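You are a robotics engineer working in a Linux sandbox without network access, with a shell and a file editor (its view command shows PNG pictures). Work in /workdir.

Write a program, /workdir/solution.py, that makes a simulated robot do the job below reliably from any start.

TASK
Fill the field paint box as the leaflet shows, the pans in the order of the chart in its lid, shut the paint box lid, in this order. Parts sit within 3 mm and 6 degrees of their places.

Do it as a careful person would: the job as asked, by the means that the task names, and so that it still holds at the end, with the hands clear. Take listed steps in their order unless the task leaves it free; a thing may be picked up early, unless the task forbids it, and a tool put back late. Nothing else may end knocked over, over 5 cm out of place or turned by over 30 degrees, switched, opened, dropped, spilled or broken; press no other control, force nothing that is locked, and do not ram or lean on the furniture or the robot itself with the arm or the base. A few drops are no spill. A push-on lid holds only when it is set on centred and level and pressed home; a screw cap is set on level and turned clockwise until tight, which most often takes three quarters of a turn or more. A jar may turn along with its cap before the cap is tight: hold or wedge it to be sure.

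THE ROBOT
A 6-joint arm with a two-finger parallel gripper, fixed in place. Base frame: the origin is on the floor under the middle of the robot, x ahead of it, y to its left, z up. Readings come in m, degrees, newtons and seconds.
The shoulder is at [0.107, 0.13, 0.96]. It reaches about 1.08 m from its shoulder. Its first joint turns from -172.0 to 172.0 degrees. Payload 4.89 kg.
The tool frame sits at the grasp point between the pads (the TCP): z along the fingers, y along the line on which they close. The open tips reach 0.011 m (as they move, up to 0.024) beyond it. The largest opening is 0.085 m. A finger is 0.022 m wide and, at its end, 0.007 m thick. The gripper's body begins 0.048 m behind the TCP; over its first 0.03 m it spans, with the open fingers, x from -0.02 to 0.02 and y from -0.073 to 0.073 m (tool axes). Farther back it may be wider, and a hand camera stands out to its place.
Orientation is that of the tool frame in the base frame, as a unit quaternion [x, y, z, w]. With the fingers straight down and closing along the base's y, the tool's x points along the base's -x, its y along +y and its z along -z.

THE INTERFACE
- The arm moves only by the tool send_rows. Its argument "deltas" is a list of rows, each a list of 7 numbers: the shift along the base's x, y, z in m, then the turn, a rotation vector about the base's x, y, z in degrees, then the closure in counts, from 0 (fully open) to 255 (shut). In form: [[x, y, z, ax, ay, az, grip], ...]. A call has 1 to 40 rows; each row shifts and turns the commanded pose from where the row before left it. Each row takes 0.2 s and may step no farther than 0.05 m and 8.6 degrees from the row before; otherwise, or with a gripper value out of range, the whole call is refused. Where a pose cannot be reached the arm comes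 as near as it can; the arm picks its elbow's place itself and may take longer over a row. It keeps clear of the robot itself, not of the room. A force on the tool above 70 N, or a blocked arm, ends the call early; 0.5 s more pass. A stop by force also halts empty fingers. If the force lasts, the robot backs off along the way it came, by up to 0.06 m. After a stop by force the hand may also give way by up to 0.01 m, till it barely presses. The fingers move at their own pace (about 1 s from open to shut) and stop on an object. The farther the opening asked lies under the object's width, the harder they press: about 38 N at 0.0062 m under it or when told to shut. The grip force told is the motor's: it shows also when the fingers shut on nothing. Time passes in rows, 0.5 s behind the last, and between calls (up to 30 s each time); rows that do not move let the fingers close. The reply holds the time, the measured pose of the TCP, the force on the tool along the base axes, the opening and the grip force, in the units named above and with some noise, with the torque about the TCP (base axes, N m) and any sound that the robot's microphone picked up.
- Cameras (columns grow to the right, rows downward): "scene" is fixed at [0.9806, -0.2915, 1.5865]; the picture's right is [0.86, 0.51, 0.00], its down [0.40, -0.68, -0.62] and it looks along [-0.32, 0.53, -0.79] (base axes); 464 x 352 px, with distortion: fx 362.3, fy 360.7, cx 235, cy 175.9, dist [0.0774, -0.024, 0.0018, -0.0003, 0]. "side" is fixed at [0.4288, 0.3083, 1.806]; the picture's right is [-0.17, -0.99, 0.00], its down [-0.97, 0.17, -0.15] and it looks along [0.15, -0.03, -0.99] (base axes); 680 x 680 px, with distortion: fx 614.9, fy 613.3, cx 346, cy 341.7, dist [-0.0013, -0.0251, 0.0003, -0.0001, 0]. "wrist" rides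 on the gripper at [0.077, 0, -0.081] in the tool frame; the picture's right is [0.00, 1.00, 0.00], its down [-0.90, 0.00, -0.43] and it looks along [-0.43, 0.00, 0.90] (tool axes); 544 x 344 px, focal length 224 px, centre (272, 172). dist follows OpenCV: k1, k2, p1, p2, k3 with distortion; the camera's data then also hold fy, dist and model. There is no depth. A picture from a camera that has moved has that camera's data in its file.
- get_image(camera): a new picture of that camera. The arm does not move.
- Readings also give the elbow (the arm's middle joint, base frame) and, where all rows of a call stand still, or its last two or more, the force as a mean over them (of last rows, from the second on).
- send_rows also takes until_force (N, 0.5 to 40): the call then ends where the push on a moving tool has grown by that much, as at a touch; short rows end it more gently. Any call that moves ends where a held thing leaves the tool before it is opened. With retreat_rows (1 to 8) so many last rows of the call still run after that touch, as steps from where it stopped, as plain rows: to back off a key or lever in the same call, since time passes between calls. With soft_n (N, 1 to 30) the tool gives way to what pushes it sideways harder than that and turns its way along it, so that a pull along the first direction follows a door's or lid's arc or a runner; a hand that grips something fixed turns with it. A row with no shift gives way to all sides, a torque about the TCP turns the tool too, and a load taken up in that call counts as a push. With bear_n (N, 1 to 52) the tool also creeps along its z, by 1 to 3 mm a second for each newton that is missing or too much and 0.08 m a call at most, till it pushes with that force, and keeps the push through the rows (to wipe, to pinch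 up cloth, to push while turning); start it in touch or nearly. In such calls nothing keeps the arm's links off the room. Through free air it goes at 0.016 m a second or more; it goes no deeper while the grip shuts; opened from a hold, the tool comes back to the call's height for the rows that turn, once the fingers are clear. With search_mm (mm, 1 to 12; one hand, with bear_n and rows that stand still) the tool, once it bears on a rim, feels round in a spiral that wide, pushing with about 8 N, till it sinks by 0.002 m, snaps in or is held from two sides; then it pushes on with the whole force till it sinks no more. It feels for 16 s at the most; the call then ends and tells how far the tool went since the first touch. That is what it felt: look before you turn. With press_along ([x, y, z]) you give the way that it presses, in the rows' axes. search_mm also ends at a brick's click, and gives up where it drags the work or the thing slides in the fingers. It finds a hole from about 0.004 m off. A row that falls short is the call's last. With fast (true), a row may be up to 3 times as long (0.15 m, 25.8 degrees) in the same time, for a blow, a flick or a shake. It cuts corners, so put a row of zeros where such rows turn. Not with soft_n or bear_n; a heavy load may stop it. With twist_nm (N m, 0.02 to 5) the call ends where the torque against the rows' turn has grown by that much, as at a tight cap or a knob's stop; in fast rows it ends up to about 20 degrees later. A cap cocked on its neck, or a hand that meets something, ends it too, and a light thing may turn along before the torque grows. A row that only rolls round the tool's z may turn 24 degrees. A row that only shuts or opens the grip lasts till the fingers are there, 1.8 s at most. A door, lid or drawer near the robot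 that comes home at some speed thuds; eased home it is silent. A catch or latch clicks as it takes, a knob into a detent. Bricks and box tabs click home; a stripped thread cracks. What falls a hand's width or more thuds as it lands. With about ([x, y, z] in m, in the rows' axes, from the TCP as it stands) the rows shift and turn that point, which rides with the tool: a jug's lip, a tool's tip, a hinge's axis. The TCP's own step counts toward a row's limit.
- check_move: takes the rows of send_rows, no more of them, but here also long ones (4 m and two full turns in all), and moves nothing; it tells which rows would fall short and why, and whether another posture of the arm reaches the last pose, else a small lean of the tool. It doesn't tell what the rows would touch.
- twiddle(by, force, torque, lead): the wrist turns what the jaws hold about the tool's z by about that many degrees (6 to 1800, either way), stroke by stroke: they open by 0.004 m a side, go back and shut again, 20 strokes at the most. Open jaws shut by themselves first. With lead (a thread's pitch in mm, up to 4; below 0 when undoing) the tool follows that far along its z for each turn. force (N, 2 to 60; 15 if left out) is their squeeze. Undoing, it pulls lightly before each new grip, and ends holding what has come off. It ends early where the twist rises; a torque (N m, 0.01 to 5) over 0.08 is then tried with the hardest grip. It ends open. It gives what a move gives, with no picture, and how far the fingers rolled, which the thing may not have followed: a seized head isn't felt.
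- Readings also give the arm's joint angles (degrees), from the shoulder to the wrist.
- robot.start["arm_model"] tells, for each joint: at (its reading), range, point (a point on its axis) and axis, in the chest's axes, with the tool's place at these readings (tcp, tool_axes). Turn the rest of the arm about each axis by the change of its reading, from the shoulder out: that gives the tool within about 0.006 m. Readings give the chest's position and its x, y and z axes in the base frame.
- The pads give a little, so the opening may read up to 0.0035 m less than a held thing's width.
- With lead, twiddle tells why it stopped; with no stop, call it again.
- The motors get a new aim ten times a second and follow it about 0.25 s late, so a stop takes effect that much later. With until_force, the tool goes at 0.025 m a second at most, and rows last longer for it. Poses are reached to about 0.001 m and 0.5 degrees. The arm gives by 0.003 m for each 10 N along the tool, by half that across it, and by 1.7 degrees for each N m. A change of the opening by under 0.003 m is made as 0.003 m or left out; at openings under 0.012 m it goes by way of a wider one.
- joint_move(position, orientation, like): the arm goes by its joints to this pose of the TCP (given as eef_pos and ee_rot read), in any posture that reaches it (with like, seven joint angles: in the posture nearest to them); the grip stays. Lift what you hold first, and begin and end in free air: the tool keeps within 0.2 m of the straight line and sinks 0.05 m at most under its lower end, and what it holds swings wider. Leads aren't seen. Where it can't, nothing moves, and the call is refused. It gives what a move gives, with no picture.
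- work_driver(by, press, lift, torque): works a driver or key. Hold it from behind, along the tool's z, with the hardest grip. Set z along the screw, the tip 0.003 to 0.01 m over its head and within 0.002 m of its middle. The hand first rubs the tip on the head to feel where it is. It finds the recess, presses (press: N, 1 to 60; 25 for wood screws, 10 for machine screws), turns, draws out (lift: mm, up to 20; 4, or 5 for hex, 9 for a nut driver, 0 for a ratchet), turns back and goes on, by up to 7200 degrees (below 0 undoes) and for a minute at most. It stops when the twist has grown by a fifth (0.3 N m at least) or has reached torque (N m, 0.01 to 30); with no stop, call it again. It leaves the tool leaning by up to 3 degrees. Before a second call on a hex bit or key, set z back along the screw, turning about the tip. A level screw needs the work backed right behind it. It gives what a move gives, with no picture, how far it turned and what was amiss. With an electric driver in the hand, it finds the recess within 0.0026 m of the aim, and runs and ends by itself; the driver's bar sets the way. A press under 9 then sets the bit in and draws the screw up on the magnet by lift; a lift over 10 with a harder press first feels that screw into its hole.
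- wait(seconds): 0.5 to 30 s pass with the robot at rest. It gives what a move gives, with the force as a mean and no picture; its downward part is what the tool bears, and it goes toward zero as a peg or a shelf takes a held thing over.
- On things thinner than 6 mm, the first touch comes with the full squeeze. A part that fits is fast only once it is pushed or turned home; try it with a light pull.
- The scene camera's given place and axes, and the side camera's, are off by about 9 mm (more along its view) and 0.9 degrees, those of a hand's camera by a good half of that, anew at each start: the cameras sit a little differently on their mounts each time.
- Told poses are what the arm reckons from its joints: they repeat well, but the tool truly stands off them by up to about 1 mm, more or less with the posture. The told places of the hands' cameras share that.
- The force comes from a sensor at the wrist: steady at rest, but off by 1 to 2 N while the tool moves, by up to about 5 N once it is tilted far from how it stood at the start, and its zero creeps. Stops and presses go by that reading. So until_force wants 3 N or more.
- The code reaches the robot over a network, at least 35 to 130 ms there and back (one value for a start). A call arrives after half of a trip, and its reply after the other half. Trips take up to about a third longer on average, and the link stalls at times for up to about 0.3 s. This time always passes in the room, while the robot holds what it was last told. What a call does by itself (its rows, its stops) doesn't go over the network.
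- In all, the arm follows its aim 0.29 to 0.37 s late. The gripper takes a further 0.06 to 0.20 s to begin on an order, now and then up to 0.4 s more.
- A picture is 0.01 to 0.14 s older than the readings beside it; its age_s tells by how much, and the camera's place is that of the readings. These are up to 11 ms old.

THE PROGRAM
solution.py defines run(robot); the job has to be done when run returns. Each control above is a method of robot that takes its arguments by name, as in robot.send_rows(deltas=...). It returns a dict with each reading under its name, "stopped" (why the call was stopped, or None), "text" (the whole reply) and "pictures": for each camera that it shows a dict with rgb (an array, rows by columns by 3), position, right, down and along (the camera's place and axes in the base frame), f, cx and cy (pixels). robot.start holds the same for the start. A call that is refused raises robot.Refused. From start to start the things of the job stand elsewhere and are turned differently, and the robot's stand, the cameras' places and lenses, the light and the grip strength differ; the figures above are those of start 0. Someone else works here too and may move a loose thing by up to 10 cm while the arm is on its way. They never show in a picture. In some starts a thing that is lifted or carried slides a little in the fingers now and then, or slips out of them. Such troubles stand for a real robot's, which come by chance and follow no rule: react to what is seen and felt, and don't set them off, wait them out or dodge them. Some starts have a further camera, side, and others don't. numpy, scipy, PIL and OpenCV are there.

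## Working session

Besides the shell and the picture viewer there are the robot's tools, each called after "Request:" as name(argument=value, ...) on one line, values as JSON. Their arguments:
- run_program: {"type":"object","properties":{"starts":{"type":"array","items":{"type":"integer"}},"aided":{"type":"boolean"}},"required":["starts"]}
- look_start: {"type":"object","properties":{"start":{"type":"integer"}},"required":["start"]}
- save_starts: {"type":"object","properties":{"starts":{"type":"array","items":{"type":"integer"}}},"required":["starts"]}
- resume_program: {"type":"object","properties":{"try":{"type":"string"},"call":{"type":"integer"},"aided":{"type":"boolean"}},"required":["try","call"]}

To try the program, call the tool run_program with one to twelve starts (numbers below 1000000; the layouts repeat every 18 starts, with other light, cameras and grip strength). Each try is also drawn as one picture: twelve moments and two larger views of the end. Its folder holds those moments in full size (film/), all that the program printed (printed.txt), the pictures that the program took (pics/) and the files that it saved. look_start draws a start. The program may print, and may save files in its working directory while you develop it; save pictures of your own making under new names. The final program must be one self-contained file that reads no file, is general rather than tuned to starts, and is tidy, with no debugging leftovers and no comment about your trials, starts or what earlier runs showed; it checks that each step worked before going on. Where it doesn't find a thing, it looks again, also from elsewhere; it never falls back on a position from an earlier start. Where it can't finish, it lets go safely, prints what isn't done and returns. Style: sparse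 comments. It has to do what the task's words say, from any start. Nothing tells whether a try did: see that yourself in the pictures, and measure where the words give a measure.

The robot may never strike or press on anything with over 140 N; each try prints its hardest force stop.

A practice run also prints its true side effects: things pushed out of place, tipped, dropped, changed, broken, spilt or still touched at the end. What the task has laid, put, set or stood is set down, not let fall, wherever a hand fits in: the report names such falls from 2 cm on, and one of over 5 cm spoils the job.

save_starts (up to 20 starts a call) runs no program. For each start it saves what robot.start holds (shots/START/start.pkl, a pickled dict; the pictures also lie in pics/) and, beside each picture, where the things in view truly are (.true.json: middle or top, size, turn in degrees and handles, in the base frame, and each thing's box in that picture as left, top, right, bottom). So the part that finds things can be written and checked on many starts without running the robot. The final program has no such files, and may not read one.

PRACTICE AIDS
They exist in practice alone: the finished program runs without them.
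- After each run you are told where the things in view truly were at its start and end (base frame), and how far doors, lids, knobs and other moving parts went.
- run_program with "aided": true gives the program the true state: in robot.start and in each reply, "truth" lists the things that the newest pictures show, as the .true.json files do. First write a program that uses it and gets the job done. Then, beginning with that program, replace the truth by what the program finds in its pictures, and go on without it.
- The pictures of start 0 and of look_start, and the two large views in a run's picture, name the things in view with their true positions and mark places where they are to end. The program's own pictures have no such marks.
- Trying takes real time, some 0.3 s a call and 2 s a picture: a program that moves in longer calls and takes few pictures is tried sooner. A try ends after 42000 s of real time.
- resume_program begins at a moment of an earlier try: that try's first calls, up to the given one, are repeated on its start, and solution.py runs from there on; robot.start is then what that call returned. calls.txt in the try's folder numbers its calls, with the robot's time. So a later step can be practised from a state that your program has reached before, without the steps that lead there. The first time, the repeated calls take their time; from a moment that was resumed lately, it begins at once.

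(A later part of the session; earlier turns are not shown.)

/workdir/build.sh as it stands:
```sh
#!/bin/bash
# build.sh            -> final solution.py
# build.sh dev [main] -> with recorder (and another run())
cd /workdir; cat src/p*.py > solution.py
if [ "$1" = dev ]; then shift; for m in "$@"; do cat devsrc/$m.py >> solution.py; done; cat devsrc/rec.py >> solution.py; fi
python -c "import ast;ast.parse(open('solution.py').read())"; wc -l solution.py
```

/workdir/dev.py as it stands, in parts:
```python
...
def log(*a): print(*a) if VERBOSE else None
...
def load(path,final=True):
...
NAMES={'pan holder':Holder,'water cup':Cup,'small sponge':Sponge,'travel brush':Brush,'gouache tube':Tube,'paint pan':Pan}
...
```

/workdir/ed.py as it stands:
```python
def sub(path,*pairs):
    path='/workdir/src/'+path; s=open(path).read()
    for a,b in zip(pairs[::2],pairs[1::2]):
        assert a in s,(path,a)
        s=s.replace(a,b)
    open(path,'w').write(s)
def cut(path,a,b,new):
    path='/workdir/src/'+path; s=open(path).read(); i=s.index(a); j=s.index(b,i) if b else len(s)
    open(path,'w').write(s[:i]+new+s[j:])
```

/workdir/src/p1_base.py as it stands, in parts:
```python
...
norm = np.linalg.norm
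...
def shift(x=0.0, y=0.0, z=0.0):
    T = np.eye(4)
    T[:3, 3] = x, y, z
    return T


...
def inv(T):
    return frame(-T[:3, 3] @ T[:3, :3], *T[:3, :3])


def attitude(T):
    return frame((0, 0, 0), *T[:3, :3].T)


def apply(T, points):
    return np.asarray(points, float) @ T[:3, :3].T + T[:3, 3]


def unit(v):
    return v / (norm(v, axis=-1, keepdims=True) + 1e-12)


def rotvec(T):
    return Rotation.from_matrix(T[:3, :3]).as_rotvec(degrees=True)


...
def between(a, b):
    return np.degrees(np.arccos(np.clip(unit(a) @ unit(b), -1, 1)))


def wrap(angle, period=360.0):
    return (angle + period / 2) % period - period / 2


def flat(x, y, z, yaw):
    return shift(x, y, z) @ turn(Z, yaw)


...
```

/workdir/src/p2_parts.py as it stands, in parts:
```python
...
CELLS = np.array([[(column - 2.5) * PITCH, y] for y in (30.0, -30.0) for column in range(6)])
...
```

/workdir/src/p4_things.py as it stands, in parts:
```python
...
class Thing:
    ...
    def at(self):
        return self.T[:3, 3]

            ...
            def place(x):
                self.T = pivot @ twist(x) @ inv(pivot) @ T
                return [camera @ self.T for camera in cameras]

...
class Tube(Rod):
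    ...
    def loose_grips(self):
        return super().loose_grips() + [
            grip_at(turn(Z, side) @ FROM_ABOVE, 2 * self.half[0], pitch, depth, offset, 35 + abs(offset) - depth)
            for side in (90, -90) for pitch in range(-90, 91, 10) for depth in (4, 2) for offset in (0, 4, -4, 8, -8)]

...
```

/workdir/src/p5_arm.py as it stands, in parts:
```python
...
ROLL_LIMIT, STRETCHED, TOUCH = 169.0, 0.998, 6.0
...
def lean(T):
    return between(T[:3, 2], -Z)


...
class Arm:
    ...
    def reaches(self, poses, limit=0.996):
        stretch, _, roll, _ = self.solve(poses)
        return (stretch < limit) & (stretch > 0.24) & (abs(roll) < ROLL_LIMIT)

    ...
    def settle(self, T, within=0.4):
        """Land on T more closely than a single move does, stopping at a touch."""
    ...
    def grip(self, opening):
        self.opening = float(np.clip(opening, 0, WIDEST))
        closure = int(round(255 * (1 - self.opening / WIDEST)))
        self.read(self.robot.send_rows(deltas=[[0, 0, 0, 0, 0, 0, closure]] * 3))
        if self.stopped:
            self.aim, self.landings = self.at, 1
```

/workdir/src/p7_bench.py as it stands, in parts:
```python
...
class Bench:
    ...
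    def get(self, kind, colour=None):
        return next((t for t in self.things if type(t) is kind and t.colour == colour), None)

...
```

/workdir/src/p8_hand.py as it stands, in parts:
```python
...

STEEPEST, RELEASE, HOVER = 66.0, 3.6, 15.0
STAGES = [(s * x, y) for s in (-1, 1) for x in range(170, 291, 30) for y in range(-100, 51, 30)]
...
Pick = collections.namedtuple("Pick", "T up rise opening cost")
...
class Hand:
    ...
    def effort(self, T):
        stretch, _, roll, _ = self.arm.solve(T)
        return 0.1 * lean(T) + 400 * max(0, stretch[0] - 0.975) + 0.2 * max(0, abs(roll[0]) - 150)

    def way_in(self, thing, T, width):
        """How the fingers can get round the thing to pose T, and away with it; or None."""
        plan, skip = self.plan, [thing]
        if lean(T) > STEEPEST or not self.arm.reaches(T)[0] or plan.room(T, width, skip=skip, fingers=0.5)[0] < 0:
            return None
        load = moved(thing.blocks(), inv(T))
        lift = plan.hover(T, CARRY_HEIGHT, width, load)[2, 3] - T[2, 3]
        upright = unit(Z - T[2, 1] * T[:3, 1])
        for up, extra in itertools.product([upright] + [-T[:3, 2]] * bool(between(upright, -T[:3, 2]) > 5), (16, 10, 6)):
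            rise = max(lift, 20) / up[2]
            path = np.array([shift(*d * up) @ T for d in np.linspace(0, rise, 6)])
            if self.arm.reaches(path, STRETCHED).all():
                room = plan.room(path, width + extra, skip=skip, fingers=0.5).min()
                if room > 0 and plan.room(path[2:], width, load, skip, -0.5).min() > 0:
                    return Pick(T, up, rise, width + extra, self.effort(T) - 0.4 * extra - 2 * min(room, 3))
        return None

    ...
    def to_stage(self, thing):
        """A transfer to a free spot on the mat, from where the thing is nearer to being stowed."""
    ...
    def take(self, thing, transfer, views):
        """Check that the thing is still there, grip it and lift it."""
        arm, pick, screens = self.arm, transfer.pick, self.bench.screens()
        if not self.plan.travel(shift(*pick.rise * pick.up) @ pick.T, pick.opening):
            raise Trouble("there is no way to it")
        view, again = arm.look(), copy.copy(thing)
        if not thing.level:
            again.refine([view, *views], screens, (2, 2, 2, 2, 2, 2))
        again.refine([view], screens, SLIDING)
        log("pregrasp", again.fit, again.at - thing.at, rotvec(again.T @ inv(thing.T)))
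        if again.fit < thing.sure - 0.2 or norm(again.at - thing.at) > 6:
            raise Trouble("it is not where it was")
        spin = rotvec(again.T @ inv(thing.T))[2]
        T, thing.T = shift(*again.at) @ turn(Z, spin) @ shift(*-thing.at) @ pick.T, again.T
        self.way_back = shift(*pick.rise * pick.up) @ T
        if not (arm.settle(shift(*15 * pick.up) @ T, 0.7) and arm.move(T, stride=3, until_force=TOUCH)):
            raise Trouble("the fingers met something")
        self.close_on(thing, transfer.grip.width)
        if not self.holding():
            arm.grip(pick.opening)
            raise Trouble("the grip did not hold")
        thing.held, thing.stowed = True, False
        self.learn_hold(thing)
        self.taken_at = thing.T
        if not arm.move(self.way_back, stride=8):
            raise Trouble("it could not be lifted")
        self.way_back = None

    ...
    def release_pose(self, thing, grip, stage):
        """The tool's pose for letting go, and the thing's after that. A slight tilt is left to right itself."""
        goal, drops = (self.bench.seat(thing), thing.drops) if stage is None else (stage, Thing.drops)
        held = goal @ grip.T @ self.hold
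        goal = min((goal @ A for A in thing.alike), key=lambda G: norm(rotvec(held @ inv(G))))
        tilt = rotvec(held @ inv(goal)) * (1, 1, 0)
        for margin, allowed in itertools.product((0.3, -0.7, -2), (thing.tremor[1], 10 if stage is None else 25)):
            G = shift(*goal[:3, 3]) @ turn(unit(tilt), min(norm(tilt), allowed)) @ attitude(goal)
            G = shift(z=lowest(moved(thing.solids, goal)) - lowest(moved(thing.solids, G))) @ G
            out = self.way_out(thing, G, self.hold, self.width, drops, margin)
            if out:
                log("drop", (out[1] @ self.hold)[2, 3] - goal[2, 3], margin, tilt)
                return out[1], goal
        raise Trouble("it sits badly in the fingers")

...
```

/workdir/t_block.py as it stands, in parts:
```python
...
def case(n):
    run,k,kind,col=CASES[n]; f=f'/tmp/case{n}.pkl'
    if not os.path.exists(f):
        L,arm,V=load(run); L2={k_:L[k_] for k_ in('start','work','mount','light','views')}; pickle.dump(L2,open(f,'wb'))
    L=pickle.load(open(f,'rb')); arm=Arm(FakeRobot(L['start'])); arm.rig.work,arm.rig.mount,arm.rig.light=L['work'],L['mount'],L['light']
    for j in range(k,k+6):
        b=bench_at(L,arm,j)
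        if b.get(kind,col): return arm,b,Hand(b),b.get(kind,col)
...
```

```bash
cd /workdir && cat src/p7_bench.py; cat rep.py; cat dev.py
```

```text
# ---------------------------------------------------------------- the work place

MAT_THICK, LEAFLET_LEAN = 11.0, 31.0
HIGH, USUAL_HEIGHT = 1100.0, 760.0
SURVEY = [(0, -90), (-200, -40), (-340, -60), (-310, 150), (-70, 200), (70, 200), (310, 150), (340, -60), (200, -40)]
SEARCH = [(0, 0), (-170, -120), (-400, -120), (-400, 60), (-380, 230), (-200, 220), (-80, 150), (0, 130), (80, 150),
          (200, 220), (380, 230), (400, 60), (400, -120), (170, -120), (190, 60), (-190, 60)]


def leaflet_block(T, xs):
    return Block.span(xs, (0, 40), (0, 310)).moved(T @ shift(z=-MAT_THICK) @ turn(X, -LEAFLET_LEAN))


class Bench:
    """What is known of the work place, and the looking that keeps it up to date."""

    def __init__(self, arm):
        self.arm, self.plan = arm, Planner(arm, self.obstacles)
        self.box, self.lid_angle, self.chart = np.eye(4), LID_OPEN, None
        self.things, self.last_seen = [], {}
        # Until they have been seen, the mat and the leaflet are taken to be larger and nearer.
        self.mat = Block.span((-500, 500), (-250, 250), (-MAT_THICK, 0))
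        self.leaflet = leaflet_block(shift(y=255), (-350, 350))
        self.fixtures = [Block.span((sx * (BOX_X - 20), sx * (BOX_X + 7)), (sy * BOX_Y, sy * (BOX_Y + 7)), (0, 9))
                         for sx in (-1, 1) for sy in (-1, 1)]
        self.fixtures += [Block.span((sx * BOX_X, sx * (BOX_X + 7)), (sy * (BOX_Y - 20), sy * BOX_Y), (0, 9))
                          for sx in (-1, 1) for sy in (-1, 1)]

    @property
    def lid(self):
        return self.box @ lid_pose(self.lid_angle)

    def screens(self):
        return [*moved(LID.blocks, self.lid), self.leaflet]

    def obstacles(self, skip=()):
        blocks = [Block.span((-900, 900), (-900, 900), (-200, -MAT_THICK)), self.mat, *self.fixtures, *self.screens()]
        blocks += moved(BOX.blocks, self.box)
        return blocks + [b for t in self.things if t not in skip and not t.held for b in t.blocks()]

    def levels(self, point):
        """The heights of what a thing there may be lying on."""
        if max(abs(point[:2]) - (BOX_X, BOX_Y)) < 0:
            return [BOX_FLOOR, BOX_FLOOR + PLATE, BOX_FLOOR + CELL_TOP, BOX_TOP]
        beyond = max(abs(point[:2] - self.mat.T[:2, 3]) - self.mat.half[:2])
        return [0.0] * bool(beyond < 18) + [-MAT_THICK] * bool(beyond > -10)

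    def get(self, kind, colour=None):
        return next((t for t in self.things if type(t) is kind and t.colour == colour), None)

    def seat(self, thing):
        """Where the thing belongs."""
        if type(thing) is Pan:
            return self.get(Holder).T @ shift(*CELLS[thing.colour], PLATE + thing.rise)
        return self.box @ thing.place

    def track(self, view, slack=(3, 3, 0.7, 0.05, 0.05, 2)):
        """Bring the poses of the box and of the holder in it up to date."""
        holder, camera = self.get(Holder), inv(view.pose)
        hiding = [b.grown(2.0 * (t is not holder)) for t in self.things if t.stowed or t.held for b in t.blocks()]
        for start in (self.box, np.eye(4)):
            items = [(view, BOX, moved(hiding, inv(start))), (view, LID, moved(hiding, inv(self.lid)))]
            x, found = align(lambda x: [camera @ start @ twist(x) @ T for T in (np.eye(4), lid_pose(self.lid_angle))],
                             items, slack)
            log("track box", x, share(found[:1]), share(found[1:]), [len(f) for f in found])
            if share(found, 40) > 0.5:
                self.box = start @ twist(x)
                break
        if holder and holder.stowed:
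            hiding = [b.grown(2.0) for t in self.things if t is not holder and (t.stowed or t.held) for b in t.blocks()]
            start = holder.T
            items = [(view, HOLDER, moved(hiding + moved(BOX.blocks, self.box), inv(start)))]
            x, found = align(lambda x: [camera @ start @ twist(x)], items, slack, (3, 2, 2))
            log("track holder", x, share(found), len(found[0]))
            if share(found, 40) > 0.5:
                holder.T = start @ twist(x)

    def look_at(self, target, distance, wish):
        """A view of the target, or None. wish rates the directions to the camera, lower being better."""
        target = np.array(target, float)
        opening = 45.0 if abs(target[0]) < 150 and target[1] > BOX_Y else WIDEST
        for pose in itertools.islice(self.plan.viewpoints(target, distance, opening, self.screens(), wish), 6):
            if self.plan.travel(pose, opening):
                return self.arm.look()
        return None

    def survey(self, targets, distance, wish=lambda d: 0.8 * between(d, Z)):
        views = [self.look_at((x, y, 0), distance, wish) for x, y in targets]
        return [v for v in views if v is not None]

    def find_box(self):
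        """Look from high up, first to where the scene camera points."""
        arm = self.arm
        scene = told_pose(arm.robot.start["pictures"]["scene"])
        aim = scene[:3, 3] + scene[:3, 2] * (USUAL_HEIGHT - scene[2, 3]) / scene[2, 2] - arm.kinematics.shoulder
        for aside, farther in itertools.product((0, 15, -15, 40, -40, 70, -70), (20, 150, -120)):
            yaw = bearing(aim) + aside
            out = np.clip(norm(aim[:2]) + farther, 350, 800) * turn(Z, yaw)[:2, 0]
            arm.move(shift(z=max(0, HIGH - arm.aimed[2, 3])) @ arm.aimed,
                     tool_pose((*arm.kinematics.shoulder[:2] + out, HIGH), yaw))
            view = arm.look()
            box = spot_box(view)
            if box is not None:
                arm.rig.work = box
                return view
        raise Trouble("the paint box was not found")

    def measure_box(self):
        arm, views = self.arm, [self.find_box()]
        for yaw, pitch, distance in ((90, 25, 250), (45, 10, 270), (5, -8, 270), (90, -15, 270), (135, 10, 270),
                                     (175, -8, 270), (90, 5, 230)):
            T = tool_pose((0, 0, 0), yaw, pitch)
            camera = T @ arm.rig.mount
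            T = shift(*np.array([0, 70, 50]) - distance * camera[:3, 2] - camera[:3, 3]) @ T
            if self.plan.travel(self.plan.within_reach(T)):
                views.append(arm.look())
        self.lid_angle = calibrate(arm.rig, views)
        self.chart = read_chart(views, self.lid)
        return views

    def measure_ground(self, views):
        """The mat and the leaflet are where the wood of the table ends."""
        def wood(z):
            tops = [v.from_above(z, moved(LID.blocks, self.lid))["yellow"] for v in views]
            return np.fmax.reduce([np.where(t > 145, np.nan, t) for t in tops])

        xs, ys, top = GRID[0, :, 0], GRID[:, 0, 1], wood(0)
        sides = []
        for ticks, band in ((xs, top[abs(ys) < 110]), (ys, top[:, abs(abs(xs) - 220) < 70].T)):
            bare = ndimage.uniform_filter1d(np.float32((band > 114).sum(0) > 0.6 * np.isfinite(band).sum(0)), 5) > 0.5
            sides.append([min(ticks[bare & (s * ticks > 100)], key=abs, default=s * 500) for s in (-1, 1)])
        self.mat = Block.span(*sides, (-MAT_THICK, 0))

        paper = ndimage.binary_opening((wood(-MAT_THICK) < 114) & (ys > sides[1][1] + 15)[:, None], np.ones((25, 9)))
        columns = np.flatnonzero(paper.any(0) & (abs(xs) < 400))
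        if len(columns) > 150:
            foot = np.column_stack([xs[columns], ys[paper[:, columns].argmax(0)]])
            lines = [flat(*a, 0, bearing(b - a)) for a, b in zip(foot[::8], foot[100::8])]
            offsets = [apply(inv(T), np.pad(foot, ((0, 0), (0, 1)))) for T in lines]
            T, offset = max(zip(lines, offsets), key=lambda line: (abs(line[1][:, 1]) < 4).sum())
            along = offset[abs(offset[:, 1]) < 4, 0]
            self.leaflet = leaflet_block(T @ shift(y=-4), (min(along.min(), along.max() - 420) - 10,
                                                           max(along.max(), along.min() + 420) + 10))

    def take_stock(self):
        views = self.measure_box()[:1] + self.survey(SURVEY, 280)
        self.measure_ground(views)
        self.observe(views[1:])
        for thing in self.things:
            T = flat(*thing.at[:2], 0, bearing(thing.T[:3, 0]))
            if type(thing) is Holder:
                self.fixtures.append(Block.span((-90, 90), (-48, 48), (0, max(1, thing.at[2] - 0.5))).moved(T))
            if type(thing) is Brush:
                self.fixtures += [Block.span((s * 29, s * 39), (-13, 13), (0, 13)).moved(T) for s in (-1, 1)]

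    def plausible(self, thing):
        """Rules out look-alikes: the holder's cells, and what lies far from the mat."""
        holder = self.get(Holder)
        if holder and holder.stowed and type(thing) in (Pan, Cup):
            ray = thing.at - thing.eye
            behind = apply(inv(holder.T), thing.at + ray * (holder.at[2] + CELL_TOP - thing.at[2]) / ray[2])
            if max(abs(behind[:2]) - HOLDER_HALF) < 0:
                return thing.seen > 1 and thing.fit > 0.8 and thing.lowest > holder.at[2] + PLATE - 2
        return self.mat.distance(thing.at) < 140 and apply(inv(self.leaflet.T), thing.at)[1] < 0

    def gone(self, thing, views):
        """Whether views that take in its place fail to show it."""
        screens = self.screens()
        views = [v for v in views if norm(v.eye - thing.at) < 330
                 and v.sees(thing.at + 1.1 * thing.half.max() * RING, screens).all()]
        return bool(views) and copy.copy(thing).refine(views, screens).fit < thing.sure - 0.2

    def observe(self, views, hints=()):
        """Bring the list of loose things up to date with these views."""
        screens = self.screens()
        for kind in KINDS:
            own = [t for t in self.things if type(t) is kind]
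            stowed = [t for t in own if t.stowed]
            if stowed and kind is not Pan:
                continue
            masked = [b for t in self.things if type(t) not in (kind, Pan) and not (t.stowed and type(t) is Holder)
                      for b in t.blocks()]
            found = find(kind, views, screens, self.levels, masked, stowed, hints, self.plausible)
            for thing in found if kind is Pan else ():
                if thing.tone is not None:
                    misfit = norm(self.chart - thing.tone, axis=1)
                    thing.colour = int(misfit.argmin()) if misfit.min() < 0.8 else -1
            kept = [t for t in own if not t.stowed and all(norm(t.at - f.at) > 16 for f in found)
                    and not self.gone(t, views)]
            things = list(stowed)
            for thing in sorted(found + kept, key=lambda t: -t.merit - 0.1 * (t in found and t.seen > 1)):
                unnamed = kind is Pan and thing.colour is None
                if thing.colour != -1 and (unnamed or all(t.colour != thing.colour for t in things)):
                    things.append(thing)
                    self.last_seen[kind, thing.colour] = thing.at
            spare = [t for t in things if kind is Pan and t.colour is None]
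            spare = spare[len(CELLS) - len(things) + len(spare):]
            self.things = [t for t in self.things if type(t) is not kind] + [t for t in things if t not in spare]

    def candidate(self, kind, colour):
        """The thing asked for, or else a pan whose paint does not show."""
        unnamed = [t for t in self.things if type(t) is kind and t.colour is None]
        return self.get(kind, colour) or max(unnamed, key=lambda t: t.merit, default=None)

    def search(self, kind, colour):
        """Look round where it was last, then everywhere, then from closer by and aslant."""
        x, y, _ = self.last_seen.get((kind, colour), np.zeros(3))
        rounds = [([(x, y), (x + 70, y), (x - 70, y)], 230)]
        rounds += [(SURVEY[i:i + 3], 260) for i in range(0, len(SURVEY), 3)]
        rounds += [(SEARCH[i:i + 2], 200, lambda d: abs(between(d, Z) - 30)) for i in range(0, len(SEARCH), 2)]
        for targets in rounds:
            self.observe(self.survey(*targets))
            if self.candidate(kind, colour):
                return
        raise Trouble(f"the {kind.name} was not found")

    def inspect(self, kind, colour):
        """Two close views from different sides. Gives the thing, if it is still there, and the views."""
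        if not self.candidate(kind, colour):
            self.search(kind, colour)
        thing = self.candidate(kind, colour)
        distance, views = max(150, 2.4 * thing.half.max()), []
        for _ in range(2):
            earlier = [unit(v.eye - thing.at) for v in views]
            views += filter(None, [self.look_at(thing.at, distance, lambda d: thing.view_cost(d, earlier))])
        self.things.remove(thing)
        self.observe(views, [thing])
        near = [t for t in self.things if type(t) is kind and not t.stowed and norm(t.at - thing.at) < 30]
        return min(near, key=lambda t: norm(t.at - thing.at), default=None), views
"""short report of aided runs: python rep.py 015"""
from dev import *
def final_truth(L,arm):
    """last truth of each thing name near the box"""
    T=[c[2]['truth'] for c in L['calls'] if c[0]=='get_image' and c[2].get('truth')]
    return T
for d in sorted(glob.glob(f'runs/{sys.argv[1]}_start*'),key=lambda s:int(s.split('start')[1])):
    if len(sys.argv)>2 and d.split('start')[1] not in sys.argv[2:]: continue
    lines=open(d+'/log.txt').read().split('\n')
    print('---',d[5:],open(d+'/printed.txt').read().strip().replace('\n',' | ')[-200:])
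    cur=''; n=0; out=[]
    for l in lines:
        w=l.split()
        if len(w)<3: continue
        if w[2]=='==': cur=w[4 if w[3] in('paint','pan','water') else 3]+(w[5] if w[4]=='pan' else ''); n+=1
        if w[2]=='TROUBLE': out.append(f"{w[0]} {w[1]} {cur}: {' '.join(w[3:])[:48]}")
        if w[2]=='SLID' and cur.startswith('pan'): out.append(f'{w[1]} {cur} slid')
        if w[2]=='final' and w[-1]=='False': out.append(' '.join(w[1:]))
    pr=[l.split() for l in lines if ' press ' in l]
    rods=[l[l.index('['):l.index(']')+1] for l in lines if ' final ' in l and 'pan' not in l]
    print('   looks',n,'|',' '.join(rods),'| lid',pr and (pr[-1][4],pr[-1][5],any(p[-1]=='click' for p in pr)),[' '.join(l.split()[3:]) for l in lines if l.split()[2:3]==['box']])
    prev=None
    for o in out:
        key=o.split(' ',2)[-1]
        if key!=prev: print('    ',o)
        prev=key
import glob,os,pickle,json,re,sys,time
for f in sorted(glob.glob('/workdir/src/p*.py')): exec(compile(open(f).read(),f,'exec'))
def log(*a): print(*a) if VERBOSE else None
VERBOSE=False
np.set_printoptions(precision=2,suppress=True,linewidth=160)
def start(i): return pickle.load(open(f'/workdir/shots/{i}/start.pkl','rb'))
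def truth(i):
    out=[]
    for f in sorted(glob.glob(f'/workdir/shots/{i%18}/pics/*.true.json')):
        for t in json.load(open(f))['things']:
            if not any(t['name']==o['name'] and t['centre']==o['centre'] for o in out): out.append(t)
    return out
def true_work(i):
    h=[t for t in truth(i) if t['name']=='pan holder'][0]
    return flat(1000*h['centre'][0],1000*h['centre'][1],751,h['yaw'])@shift(235.4,-119.9,0)
def big(view,sc): return cv2.resize(view.rgb[:,:,::-1],None,fx=sc,fy=sc,interpolation=cv2.INTER_CUBIC)
def draw(view,shape,T,img,sc,col=(0,255,0),blocks=(),fingers=True):
    Tc=inv(view.pose)@T; s=Sighting(view,shape,Tc,2,blocks,fingers)
    for u,ok in zip(view.pixels(apply(Tc,s.points)),s.agrees(Tc)):
        cv2.circle(img,tuple(np.int32((u+0.5)*sc)),1,col if ok>0.3 else (0,0,255),-1)
def sheet(ims,n,out='/workdir/v/a.png'):
    ims=list(ims)
    while len(ims)%n: ims.append(np.zeros_like(ims[0]))
    cv2.imwrite(out,np.vstack([np.hstack(ims[i:i+n]) for i in range(0,len(ims),n)]))
def crop(view,centre,half=40,sc=3,img=None):
    u=view.project(centre); img=big(view,sc) if img is None else img
    return cv2.getRectSubPix(img,(2*half*sc,2*half*sc),tuple(map(float,(u+0.5)*sc)))
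class FakeRobot:
    def __init__(s,st): s.start=st
def start_view(i):
    s=start(i); arm=Arm(FakeRobot(s))
    return arm,View(s['pictures']['wrist'],arm.rig,arm.at,arm.gap)
def last(i,k=-1): return sorted(glob.glob(f'/workdir/runs/*_start{i}/log.pkl'))[k]
def load(path,final=True):
    L=pickle.load(open(path if str(path).endswith('.pkl') else f'/workdir/runs/{path}/log.pkl','rb'))
    arm=Arm(FakeRobot(L['start'])); rig=arm.rig
    if final: rig.work,rig.mount,rig.light=L['work'],L['mount'],L.get('light',rig.light)
    class Lazy:
        kept={}
        def __len__(s): return len(L['views'])
        def __getitem__(s,k):
            if isinstance(k,slice): return [s[i] for i in range(len(s))[k]]
            if k>=len(s): raise IndexError
            if k not in s.kept:
                if len(s.kept)>60: s.kept.clear()
                d=L['views'][k]; v=View(L['calls'][d['call']][2]['pictures']['wrist'],rig,d['tool'],d['gap']); v.tag=d['tag']; v.index=k; v.call=d['call']+1; s.kept[k]=v
            return s.kept[k]
    return L,arm,Lazy()
COL={0:'007_start0',**{i:f'008_start{i}' for i in (1,2,5,8,10,11,13)}}
def tpos(arm,t): return apply(inv(arm.rig.work),1000*np.array(t['centre']))
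def tyaw(arm,t): return wrap(t['yaw']-rotvec(arm.rig.work)[2])
def recal(r):
    L,arm,V=load(r); b=Bench(arm)
    b.lid_angle=calibrate(arm.rig,[v for v in V if v.tag=='cal'])
    for v in V: v.update()
    return L,arm,V,b
def cached(r):
    f=f'/tmp/cal_{r}.pkl'
    if not os.path.exists(f):
        L,arm,V,b=recal(r); pickle.dump((arm.rig.work,arm.rig.mount,arm.rig.light,b.lid_angle),open(f,'wb'))
    L,arm,V=load(r); b=Bench(arm)
    arm.rig.work,arm.rig.mount,arm.rig.light,b.lid_angle=pickle.load(open(f,'rb'))
    for v in V: v.update()
    return L,arm,V,b
NAMES={'pan holder':Holder,'water cup':Cup,'small sponge':Sponge,'travel brush':Brush,'gouache tube':Tube,'paint pan':Pan}
def describe(arm,L,t):
    c=[u for u in L['things'] if NAMES[u['name']] is type(t)]
    s=f"{t.name[-6:]} {t.at.round(1)} fit {t.fit:.2f} n{t.seen} {'L' if t.level else '-'} tilt {between(t.T[:3,2],Z):.0f}"
    if c:
        u=min(c,key=lambda u:norm(tpos(arm,u)-t.at)); e=t.at+(9*Z if type(t) is Holder else 0)-tpos(arm,u)
        return s+f" | err {e.round(1)} {wrap(bearing(t.T[:3,0])-tyaw(arm,u),360 if type(t) in(Tube,Brush) else 180):.1f} true tilt {u['tilt']}",norm(e),u
    return s,0,None

def bench_at(L,arm,k):
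    """bench state as it was when view k was taken"""
    s=L['views'][k]['state']; b=Bench(arm); b.box,b.lid_angle,b.chart=s['box'],s['lid_angle'],s['chart']
    b.mat,b.leaflet=Block(*s['mat']),Block(*s['leaflet']); b.fixtures=[Block(*f) for f in s['fixtures']]
    for n,d in s['things']:
        t=globals()[n](d['T']); t.__dict__.update(d); b.things.append(t)
    arm.at=arm.aim=L['views'][k]['tool']; arm.gap=arm.opening=L['views'][k]['gap']
    return b
def calls(L,arm,a,b):
    for c in range(a,b+1):
        n,kw,r=L['calls'][c-1]
        if n!='send_rows': print(c,n); continue
        P=inv(arm.rig.work)@reading_pose(r); d=np.array(kw['deltas'])
        print(c,len(d),'d',(inv(arm.rig.work)[:3,:3]@d[:,:3].sum(0)*1000).round(1),'g',int(d[-1,6]),'p',P[:3,3].round(1),'F',np.round(r.get('mean force',r['contact_force']),1),'gap',round(r['finger_gap']*1000,1),r['finger_force'],r['stopped'] or '',r['text'][r['text'].find('sound'):][:40] if 'sound' in r['text'] else '')
def overlay(v,t,half=45,sc=3,blocks=()):
    img=big(v,sc); draw(v,t.shape(apply(inv(t.T),v.eye)),t.T,img,sc,blocks=moved(blocks,inv(t.T)),fingers=not t.held); return crop(v,t.at,half,sc,img)
def truth_bench(i):
    """bench from the saved truth; tilted things are taken as level"""
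    arm=Arm(FakeRobot(start(i))); arm.rig.work=true_work(i); b=Bench(arm); b.mat=Block.span((-340,340),(-141,200),(-11,0)); b.leaflet=leaflet_block(shift(y=280),(-250,250))
    for u in truth(i):
        k=NAMES[u['name']]; p=tpos(arm,u); t=k(flat(*p-(9*Z if k is Holder else 0),tyaw(arm,u))); t.u=u; t.fit=1; b.things.append(t)
        if k is Pan: t.colour=len([x for x in b.things if type(x) is Pan])-1; t.colour%=12
    return arm,b
```

```bash
cd /workdir && python - <<'E'
from ed import *
cut('p8_hand.py','        upright = unit(Z - T[2, 1] * T[:3, 1])','        return None\n\n    def way_out','''        ups = [unit(Z - T[2, 1] * T[:3, 1])]
        ups += [-T[:3, 2], unit(ups[0] - T[:3, 2])] * bool(between(ups[0], -T[:3, 2]) > 5)
        for height, up, extra in itertools.product((max(lift, 20), LEAST_LIFT), ups, (16, 10, 6)):
            path = np.array([shift(*d * up / up[2]) @ T for d in np.linspace(0, height, 6)])
            if self.arm.reaches(path, STRETCHED).all():
                room = plan.room(path, width + extra, skip=skip, fingers=0.5).min()
                if room > 0 and plan.room(path[2:], width, load, skip, -0.5).min() > 0:
                    cost = self.effort(T) - 0.4 * extra - 2 * min(room, 3) + 20 * (height == LEAST_LIFT)
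                    return Pick(T, up, height / up[2], width + extra, cost)
''')
sub('p8_hand.py','STEEPEST, RELEASE, HOVER = 66.0, 3.6, 15.0','STEEPEST, RELEASE, HOVER, LEAST_LIFT = 66.0, 3.6, 15.0, 12.0',
 'arm.settle(shift(*15 * pick.up) @ T, 0.7)','arm.settle(shift(*min(HOVER, pick.rise) * pick.up) @ T, 0.7)')
sub('p4_things.py','for depth in (4, 2) for offset in (0, 4, -4, 8, -8)]','for depth in (4, 2, 0) for offset in range(-10, 11, 5)]')
E
cat > t_b2.py <<'E'
from t_block import *
for n in sys.argv[1:]:
    arm,b,h,t=case(n); t0=time.time()
    r=h.to_stage(t)
    print(n,t.name,t.at.round(),round(time.time()-t0,1),r and (lean(r.pick.T).round(),r.grip.width,r.pick.rise,r.pick.up.round(2),r.pick.opening,r.stage[:3,3].round()))
E
timeout 500 python t_b2.py 3 6 17 1
```

```text
3 paint tube [258. 212.  -4.] 0.9 (np.float64(20.0), np.float64(71.0), np.float64(42.39064738255206), array([0.02, 0.  , 1.  ]), np.float64(87.0), array([260.,  50.,   6.]))
6 paint pan [ -0. 160.   6.] 8.9 (np.float64(25.0), np.float64(35.6415991708117), np.float64(13.240713617120482), array([-0.21,  0.37,  0.91]), np.float64(51.6415991708117), array([200., -10.,   6.]))
17 paint pan [ -9. 195.   6.] 7.2 (np.float64(10.0), np.float64(20.0), np.float64(12.045848202011264), array([-0.04,  0.08,  1.  ]), np.float64(36.0), array([-200.,  -70.,    6.]))
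1 paint pan [ -6. 291.  -5.] 2.3 (np.float64(20.0), np.float64(30.80470385664509), np.float64(41.00193077848856), array([-0., -0.,  1.]), np.float64(46.80470385664509), array([-200.,  -70.,    6.]))
```

```bash
cd /workdir && ./build.sh dev
```

```text
2244 solution.py
```

Request:
run_program(starts=[3,6,17], aided=true)

```text
start 3: the program ran to its end; ended at 1032 s after 503 calls; force stops 0; side effects: none; picture: runs/017_start3/film.png
truly, at the start (base frame, m): pan holder middle [0.578, 0.549, 0.768], turned -45.0 degrees; paint pan middle [0.467, 0.444, 0.757], turned -45.0 degrees; paint pan middle [0.876, 0.244, 0.757], turned 65.0 degrees; paint pan middle [0.709, 0.493, 0.757], turned -6.0 degrees; paint pan middle [0.518, 0.289, 0.757], turned -130.0 degrees; paint pan middle [0.785, 0.037, 0.757], turned 22.0 degrees; paint pan middle [0.419, 0.416, 0.757], turned 146.0 degrees; paint pan middle [0.773, 0.115, 0.757], turned 47.0 degrees; paint pan middle [0.288, 0.521, 0.746], turned -139.0 degrees; paint pan middle [0.762, 0.204, 0.757], turned -144.0 degrees; paint pan middle [0.503, 0.38, 0.757], turned 25.0 degrees; paint pan middle [0.46, 0.503, 0.757], turned -45.0 degrees; paint pan middle [0.92, 0.172, 0.757], turned 97.0 degrees; travel brush middle [0.931, 0.238, 0.762], turned -45.0 degrees; gouache tube middle [0.991, 0.266, 0.747], turned -34.0 degrees; small sponge middle [0.845, -0.028, 0.748], turned -43.0 degrees
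truly, at the end (base frame, m): pan holder middle [0.652, 0.323, 0.764], turned -45.0 degrees; paint pan middle [0.627, 0.391, 0.764], turned -46.0 degrees; paint pan middle [0.646, 0.373, 0.764], turned 135.0 degrees; paint pan middle [0.664, 0.354, 0.764], turned 135.0 degrees; paint pan middle [0.683, 0.335, 0.764], turned -45.0 degrees; paint pan middle [0.701, 0.316, 0.764], turned -45.0 degrees; paint pan middle [0.719, 0.298, 0.764], turned 135.0 degrees; paint pan middle [0.585, 0.348, 0.764], turned 135.0 degrees; paint pan middle [0.604, 0.33, 0.764], turned -45.0 degrees; paint pan middle [0.622, 0.311, 0.764], turned -45.0 degrees; paint pan middle [0.64, 0.293, 0.764], turned -45.0 degrees; paint pan middle [0.659, 0.274, 0.764], turned -45.0 degrees; paint pan middle [0.678, 0.256, 0.764], turned 135.0 degrees; travel brush middle [0.586, 0.287, 0.761], turned -45.0 degrees; gouache tube middle [0.66, 0.213, 0.761], turned -45.0 degrees; small sponge middle [0.706, 0.227, 0.763], turned -45.0 degrees
The box is filled and shut.
cpu 158 calls 503 views 136

start 6: the program ran to its end; ended at 1192 s after 567 calls; force stops 0; side effects: none; picture: runs/017_start6/film.png
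truly, at the start (base frame, m): pan holder middle [0.578, 0.549, 0.768], turned -45.0 degrees; paint pan middle [0.455, 0.658, 0.746], turned -60.0 degrees; paint pan middle [0.754, 0.069, 0.757], turned -45.0 degrees; paint pan middle [0.771, 0.412, 0.757], turned 49.0 degrees; paint pan middle [0.623, 0.183, 0.757], turned 4.0 degrees; paint pan middle [1.001, 0.081, 0.746], turned 156.0 degrees; paint pan middle [0.499, 0.421, 0.757], turned -134.0 degrees; paint pan middle [0.705, 0.021, 0.75], turned -160.0 degrees; paint pan middle [0.316, 0.5, 0.746], turned -109.0 degrees; paint pan middle [0.823, 0.366, 0.757], turned 100.0 degrees; paint pan middle [0.691, 0.51, 0.757], turned -57.0 degrees; paint pan middle [0.425, 0.457, 0.757], turned -128.0 degrees; paint pan middle [0.913, 0.144, 0.757], turned -118.0 degrees; travel brush middle [0.931, 0.238, 0.762], turned -45.0 degrees; gouache tube middle [0.835, 0.214, 0.757], turned -45.0 degrees; small sponge middle [0.889, -0.002, 0.748], turned 111.0 degrees
truly, at the end (base frame, m): pan holder middle [0.651, 0.325, 0.764], turned -45.0 degrees; paint pan middle [0.627, 0.392, 0.764], turned -45.0 degrees; paint pan middle [0.645, 0.374, 0.764], turned -45.0 degrees; paint pan middle [0.682, 0.337, 0.764], turned -45.0 degrees; paint pan middle [0.7, 0.318, 0.764], turned 135.0 degrees; paint pan middle [0.719, 0.3, 0.764], turned 135.0 degrees; paint pan middle [0.584, 0.35, 0.764], turned -45.0 degrees; paint pan middle [0.602, 0.331, 0.764], turned -45.0 degrees; paint pan middle [0.639, 0.295, 0.764], turned -45.0 degrees; paint pan middle [0.658, 0.276, 0.764], turned 136.0 degrees; paint pan middle [0.676, 0.258, 0.764], turned 135.0 degrees; travel brush middle [0.586, 0.287, 0.761], turned -44.0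 degrees; gouache tube middle [0.661, 0.212, 0.761], turned -45.0 degrees; small sponge middle [0.705, 0.228, 0.763], turned 135.0 degrees; water cup middle [0.748, 0.27, 0.764], turned -57.0 degrees; paint box lid middle [0.659, 0.299, 0.777], turned to -0.0 degrees (shut 0.0, open 115.0)
truly, parts that move: paint box lid turns from 0 (shut) to 115 (open) degrees: -0 at the start, -0 to -0 on the way, -0 at the end
The box is filled and shut.
cpu 190 calls 567 views 149

start 17: the program ran to its end; ended at 1294 s after 610 calls; force stops 0; side effects: none; picture: runs/017_start17/film.png
truly, at the start (base frame, m): pan holder middle [0.542, 0.655, 0.768], turned -45.0 degrees; paint pan middle [0.407, 0.684, 0.753], turned 75.0 degrees; paint pan middle [0.729, 0.146, 0.757], turned -128.0 degrees; paint pan middle [0.496, 0.483, 0.757], turned -3.0 degrees; paint pan middle [0.736, 0.298, 0.757], turned -157.0 degrees; paint pan middle [0.989, 0.31, 0.757], turned -12.0 degrees; paint pan middle [0.27, 0.607, 0.746], turned -145.0 degrees; paint pan middle [0.872, 0.319, 0.757], turned -37.0 degrees; paint pan middle [0.424, 0.501, 0.757], turned 50.0 degrees; paint pan middle [0.835, 0.466, 0.757], turned 178.0 degrees; paint pan middle [0.755, 0.549, 0.757], turned 165.0 degrees; paint pan middle [0.45, 0.625, 0.757], turned -103.0 degrees; paint pan middle [0.842, 0.07, 0.746], turned 113.0 degrees; travel brush middle [0.896, 0.344, 0.762], turned -45.0 degrees; gouache tube middle [0.8, 0.275, 0.757], turned -157.0 degrees; small sponge middle [0.921, 0.204, 0.756], turned -169.0 degrees
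truly, at the end (base frame, m): pan holder middle [0.616, 0.43, 0.764], turned -46.0 degrees; paint pan middle [0.591, 0.498, 0.764], turned 134.0 degrees; paint pan middle [0.61, 0.48, 0.764], turned -45.0 degrees; paint pan middle [0.628, 0.46, 0.764], turned -46.0 degrees; paint pan middle [0.647, 0.442, 0.764], turned -46.0 degrees; paint pan middle [0.664, 0.423, 0.764], turned -46.0 degrees; paint pan middle [0.682, 0.404, 0.764], turned 134.0 degrees; paint pan middle [0.548, 0.456, 0.764], turned 134.0 degrees; paint pan middle [0.567, 0.438, 0.764], turned 134.0 degrees; paint pan middle [0.586, 0.419, 0.764], turned -46.0 degrees; paint pan middle [0.603, 0.399, 0.764], turned 134.0 degrees; paint pan middle [0.622, 0.381, 0.764], turned 135.0 degrees; paint pan middle [0.64, 0.363, 0.764], turned 135.0 degrees; travel brush middle [0.551, 0.394, 0.761], turned -45.0 degrees; gouache tube middle [0.625, 0.318, 0.761], turned -45.0 degrees; small sponge middle [0.67, 0.333, 0.763], turned 134.0 degrees
The box is filled and shut.
cpu 195 calls 610 views 147
```

```bash
cd /workdir && timeout 200 python rep.py 017; grep -h nudge runs/017_start*/log.txt; grep -h verify runs/017_start*/log.txt | tail -8
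```

```text
--- 017_start3 The box is filled and shut. | cpu 158 calls 503 views 136
   looks 20 | [1.0 0.4 0.0] [1.5 -0.8 -0.1] [-0.5 -1.1 0.0] [-1.4 -0.6 -0.0] | lid ('0.39', '12.27', True) ['[-0.3 0.7 0.1] [-0.3 -0.1 0.2]']
--- 017_start6 The box is filled and shut. | cpu 190 calls 567 views 149
   looks 23 | [1.6 0.6 0.4] [0.3 -0.4 -0.1] [0.5 0.3 -0.0] [-0.3 0.1 0.2] | lid ('0.34', '21.85', True) ['[-0.4 -0.2 0.2] [-0.2 0.1 -0.0]']
     c117 v38 pan2: it sits badly in the fingers
     v146 final paint pan 3 0.00 [1.0 0.7 0.9] False
--- 017_start17 The box is filled and shut. | cpu 195 calls 610 views 147
   looks 22 | [2.3 0.8 0.1] [0.9 -0.4 -0.2] [-0.0 -0.7 0.0] [-0.3 0.1 -0.5] | lid ('0.95', '12.16', True) ['[0.0 0.2 0.2] [-0.1 -0.1 -0.3]']
     v76 pan6 slid
     v144 final water cup None 0.52 [2.3 0.8 0.1] False
c583 v141 nudge [-1.2 0.9 -0.3] [1.2 0.0 0.0] -0.71 [-1.1 -1.1 3.2]
c363 v97 verify 0.98 [-1.1 0.0 0.0] (1.06 2.36)
c402 v108 verify 0.98 [-1.6 0.1 0.0] (1.58 2.17)
c422 v114 verify 0.97 [1.0 -0.2 -0.2] (1.04 2.27)
c447 v120 verify 0.99 [0.4 0.2 0.2] (0.54 2.47)
c472 v126 verify 0.88 [-0.1 -0.2 0.0] (0.27 1.19)
c493 v132 verify 1.00 [0.2 -0.2 -0.3] (0.42 0.42)
c517 v138 verify 1.00 [0.5 0.5 -0.0] (0.70 0.42)
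c542 v144 verify 1.00 [-0.1 -0.4 -0.0] (0.46 0.36)
```

View /workdir/runs/017_start6/film.png

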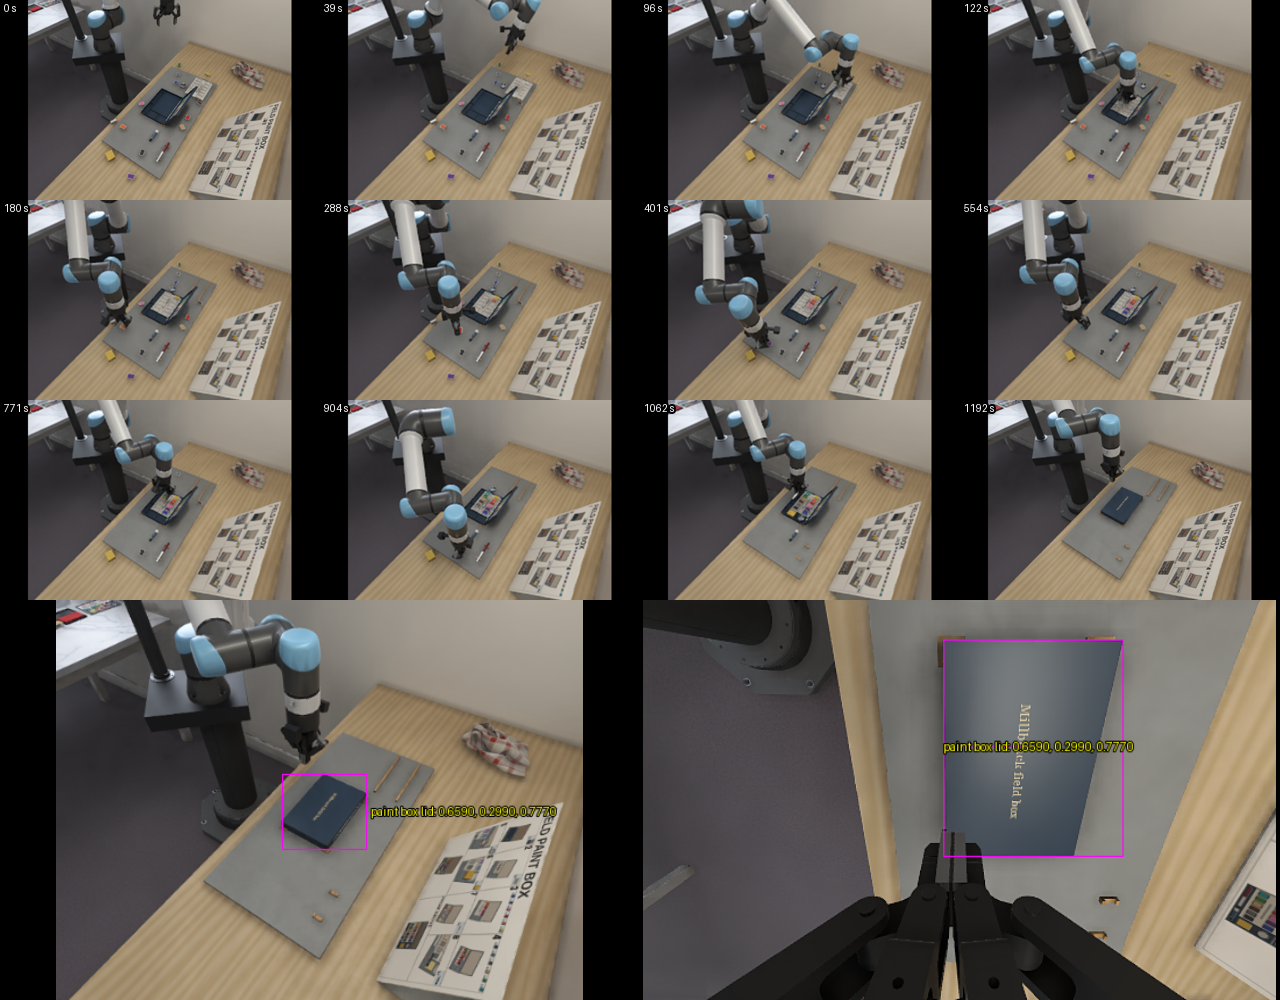

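```bash
cd /workdir && cat > verdict.py <<'E'
"""true end offsets from aided runs: python verdict.py 017 [starts]"""
from dev import *
for d in sorted(glob.glob(f'runs/{sys.argv[1]}_start*'),key=lambda s:int(s.split('start')[1])):
    n=d.split('start')[1]
    if len(sys.argv)>2 and n not in sys.argv[2:]: continue
    L=pickle.load(open(d+'/log.pkl','rb'))
    T=[c[2]['truth'] for c in L['calls'] if c[0]=='get_image' and c[2].get('truth')]
    h=[t for t in L['start']['truth'] if t['name']=='pan holder'][0]
    W=flat(1000*h['centre'][0],1000*h['centre'][1],751,h['yaw'])@shift(235.4,-119.9,0)
    last={}
    for tr in T[-6:]:
        for t in tr:
            p=apply(inv(W),1000*np.array(t['centre']))
            key=t['name'] if t['name']!='paint pan' else ('pan',int(norm(CELLS+(-23.3,12.3)-p[:2],axis=1).argmin()))
            last[key]=(p,wrap(t['yaw']-h['yaw']),t.get('tilt'))
    s=''
    for name,k in NAMES.items():
        if k is not Pan and name in last:
            p,y,ti=last[name]; s+=f" {name.split()[1]} {(p-k.place[:3,3])[:2].round(1)} z{p[2]:.1f} {wrap(y,360 if issubclass(k,Rod) else 180) if k is not Cup else 0:.0f}"
    H=last['pan holder'][0]
    P=np.array([[*(last['pan',i][0]-H)[:2]-CELLS[i],last['pan',i][0][2],wrap(last['pan',i][1],180),last['pan',i][2]] for i in range(12) if ('pan',i) in last])
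    print(n,s,'| pans',len(P),'max',abs(P).max(0).round(1))
E
timeout 200 python verdict.py 017; grep -n -A14 "v14[3-9] " runs/017_start17/log.txt | grep -v track | cut -c1-170 | tail -8; grep -B8 -A12 "sits badly" runs/017_start6/log.txt | grep -v track | cut -c1-170
```

```text
3  holder [0.  0.1] z13.0 0 sponge [-0.3  0.5] z12.0 0 brush [-1.2 -0.2] z10.0 0 tube [-2.3  0.5] z10.0 0 | pans 12 max [ 1.1  1.  13.   1.   0. ]
6  holder [-1.4  0.1] z13.0 0 sponge [-1.  -0.2] z12.0 0 brush [-0.5  0.5] z10.0 1 tube [-1.6 -0.2] z10.0 0 | pans 12 max [ 1.1  1.  13.   1.   0. ]
17  holder [-0.7  0.8] z13.0 -1 sponge [-0.3  0.5] z12.0 -1 brush [-0.5  0.5] z10.0 0 tube [-0.9  0.5] z10.0 0 | pans 12 max [ 1.1  1.7 13.   1.   0. ]
335:c592 v144 final paint pan 11 1.00 [-0.6 -0.2 0.4] True
336:c592 v144 box [0.0 0.2 0.2] [-0.1 -0.1 -0.3]
337:c596 v146 == water cup None (None [84.2 42.0 12.9] 0.75 2 True 0.00)
338:c605 v146 press 0 6.75 2.67 
339:c606 v146 press 0 6.45 4.27 
340:c607 v146 press 0 5.55 7.67 
341:c608 v146 press 0 5.35 8.80 
342:c609 v146 press 0 0.95 12.16 click
c105 v34 verify 1.00 [-0.4 0.2 0.2] (0.48 1.60)
c110 v36 == paint pan 2 (2 [-0.1 159.5 6.0] 1.00 2 True 0.00)
c110 v36 plan paint pan 2 25.00 35.64 51.64 [200.0 -10.0 6.0]
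c112 v37 pregrasp 1.00 [0.5 -0.3 0.0] [-0.0 -0.0 -0.1]
c115 v37 gripped 35.70 33.00 [0.3 0.8 2.3] 35.64 30.00
c116 v38 held 0.89 [-0.4 -0.2 0.2] [-0.2 -0.0 -0.5] 35.70 33.00
c116 v38 held 0.88 [0.7 -0.1 -1.6] [0.1 -0.6 -0.6] 35.70 33.00
c117 v38 TROUBLE it sits badly in the fingers
c119 v39 held 0.90 [0.5 0.1 -0.6] [0.1 0.3 0.1] 35.70 33.00
c119 v39 drop 0.60 0.30 [0.0 -0.0 0.0]
c122 v40 held 0.90 [0.2 0.1 -0.4] [0.4 -0.3 -0.3] 35.70 33.30
c122 v40 drop 0.60 0.30 [0.0 -0.0 0.0]
c126 v40 down False [0.7 0.2 0.4] [0.1 0.2 -0.3] 4.10
c133 v42 == paint pan 2 (2 [199.6 -9.4 6.1] 0.99 2 True 0.00)
c133 v42 plan paint pan 2 0.00 30 46 False
c135 v43 pregrasp 1.00 [-0.4 0.4 0.0] [0.0 0.0 0.2]
c140 v43 gripped 29.90 19.00 [-0.1 -0.5 0.4] 30 30
c141 v44 held 0.89 [0.5 0.1 -0.0] [0.0 -0.0 -0.4] 29.90 19.00
c141 v44 held 0.97 [1.5 0.1 -1.9] [0.4 -2.0 -0.7] 29.90 19.00
c142 v44 drop 2.55 0.30 [-0.5 0.3 -0.0]
```

```bash
cd /workdir && python - <<'E'
from ed import *
sub('p8_hand.py','''        tilt = rotvec(held @ inv(goal)) * (1, 1, 0)
''','''        if stage is not None:
            goal = flat(*goal[:3, 3], rotvec(held @ inv(goal))[2]) @ attitude(goal)
        tilt = rotvec(held @ inv(goal)) * (1, 1, 0)
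''')
E
./build.sh dev
```

```text
2246 solution.py
```

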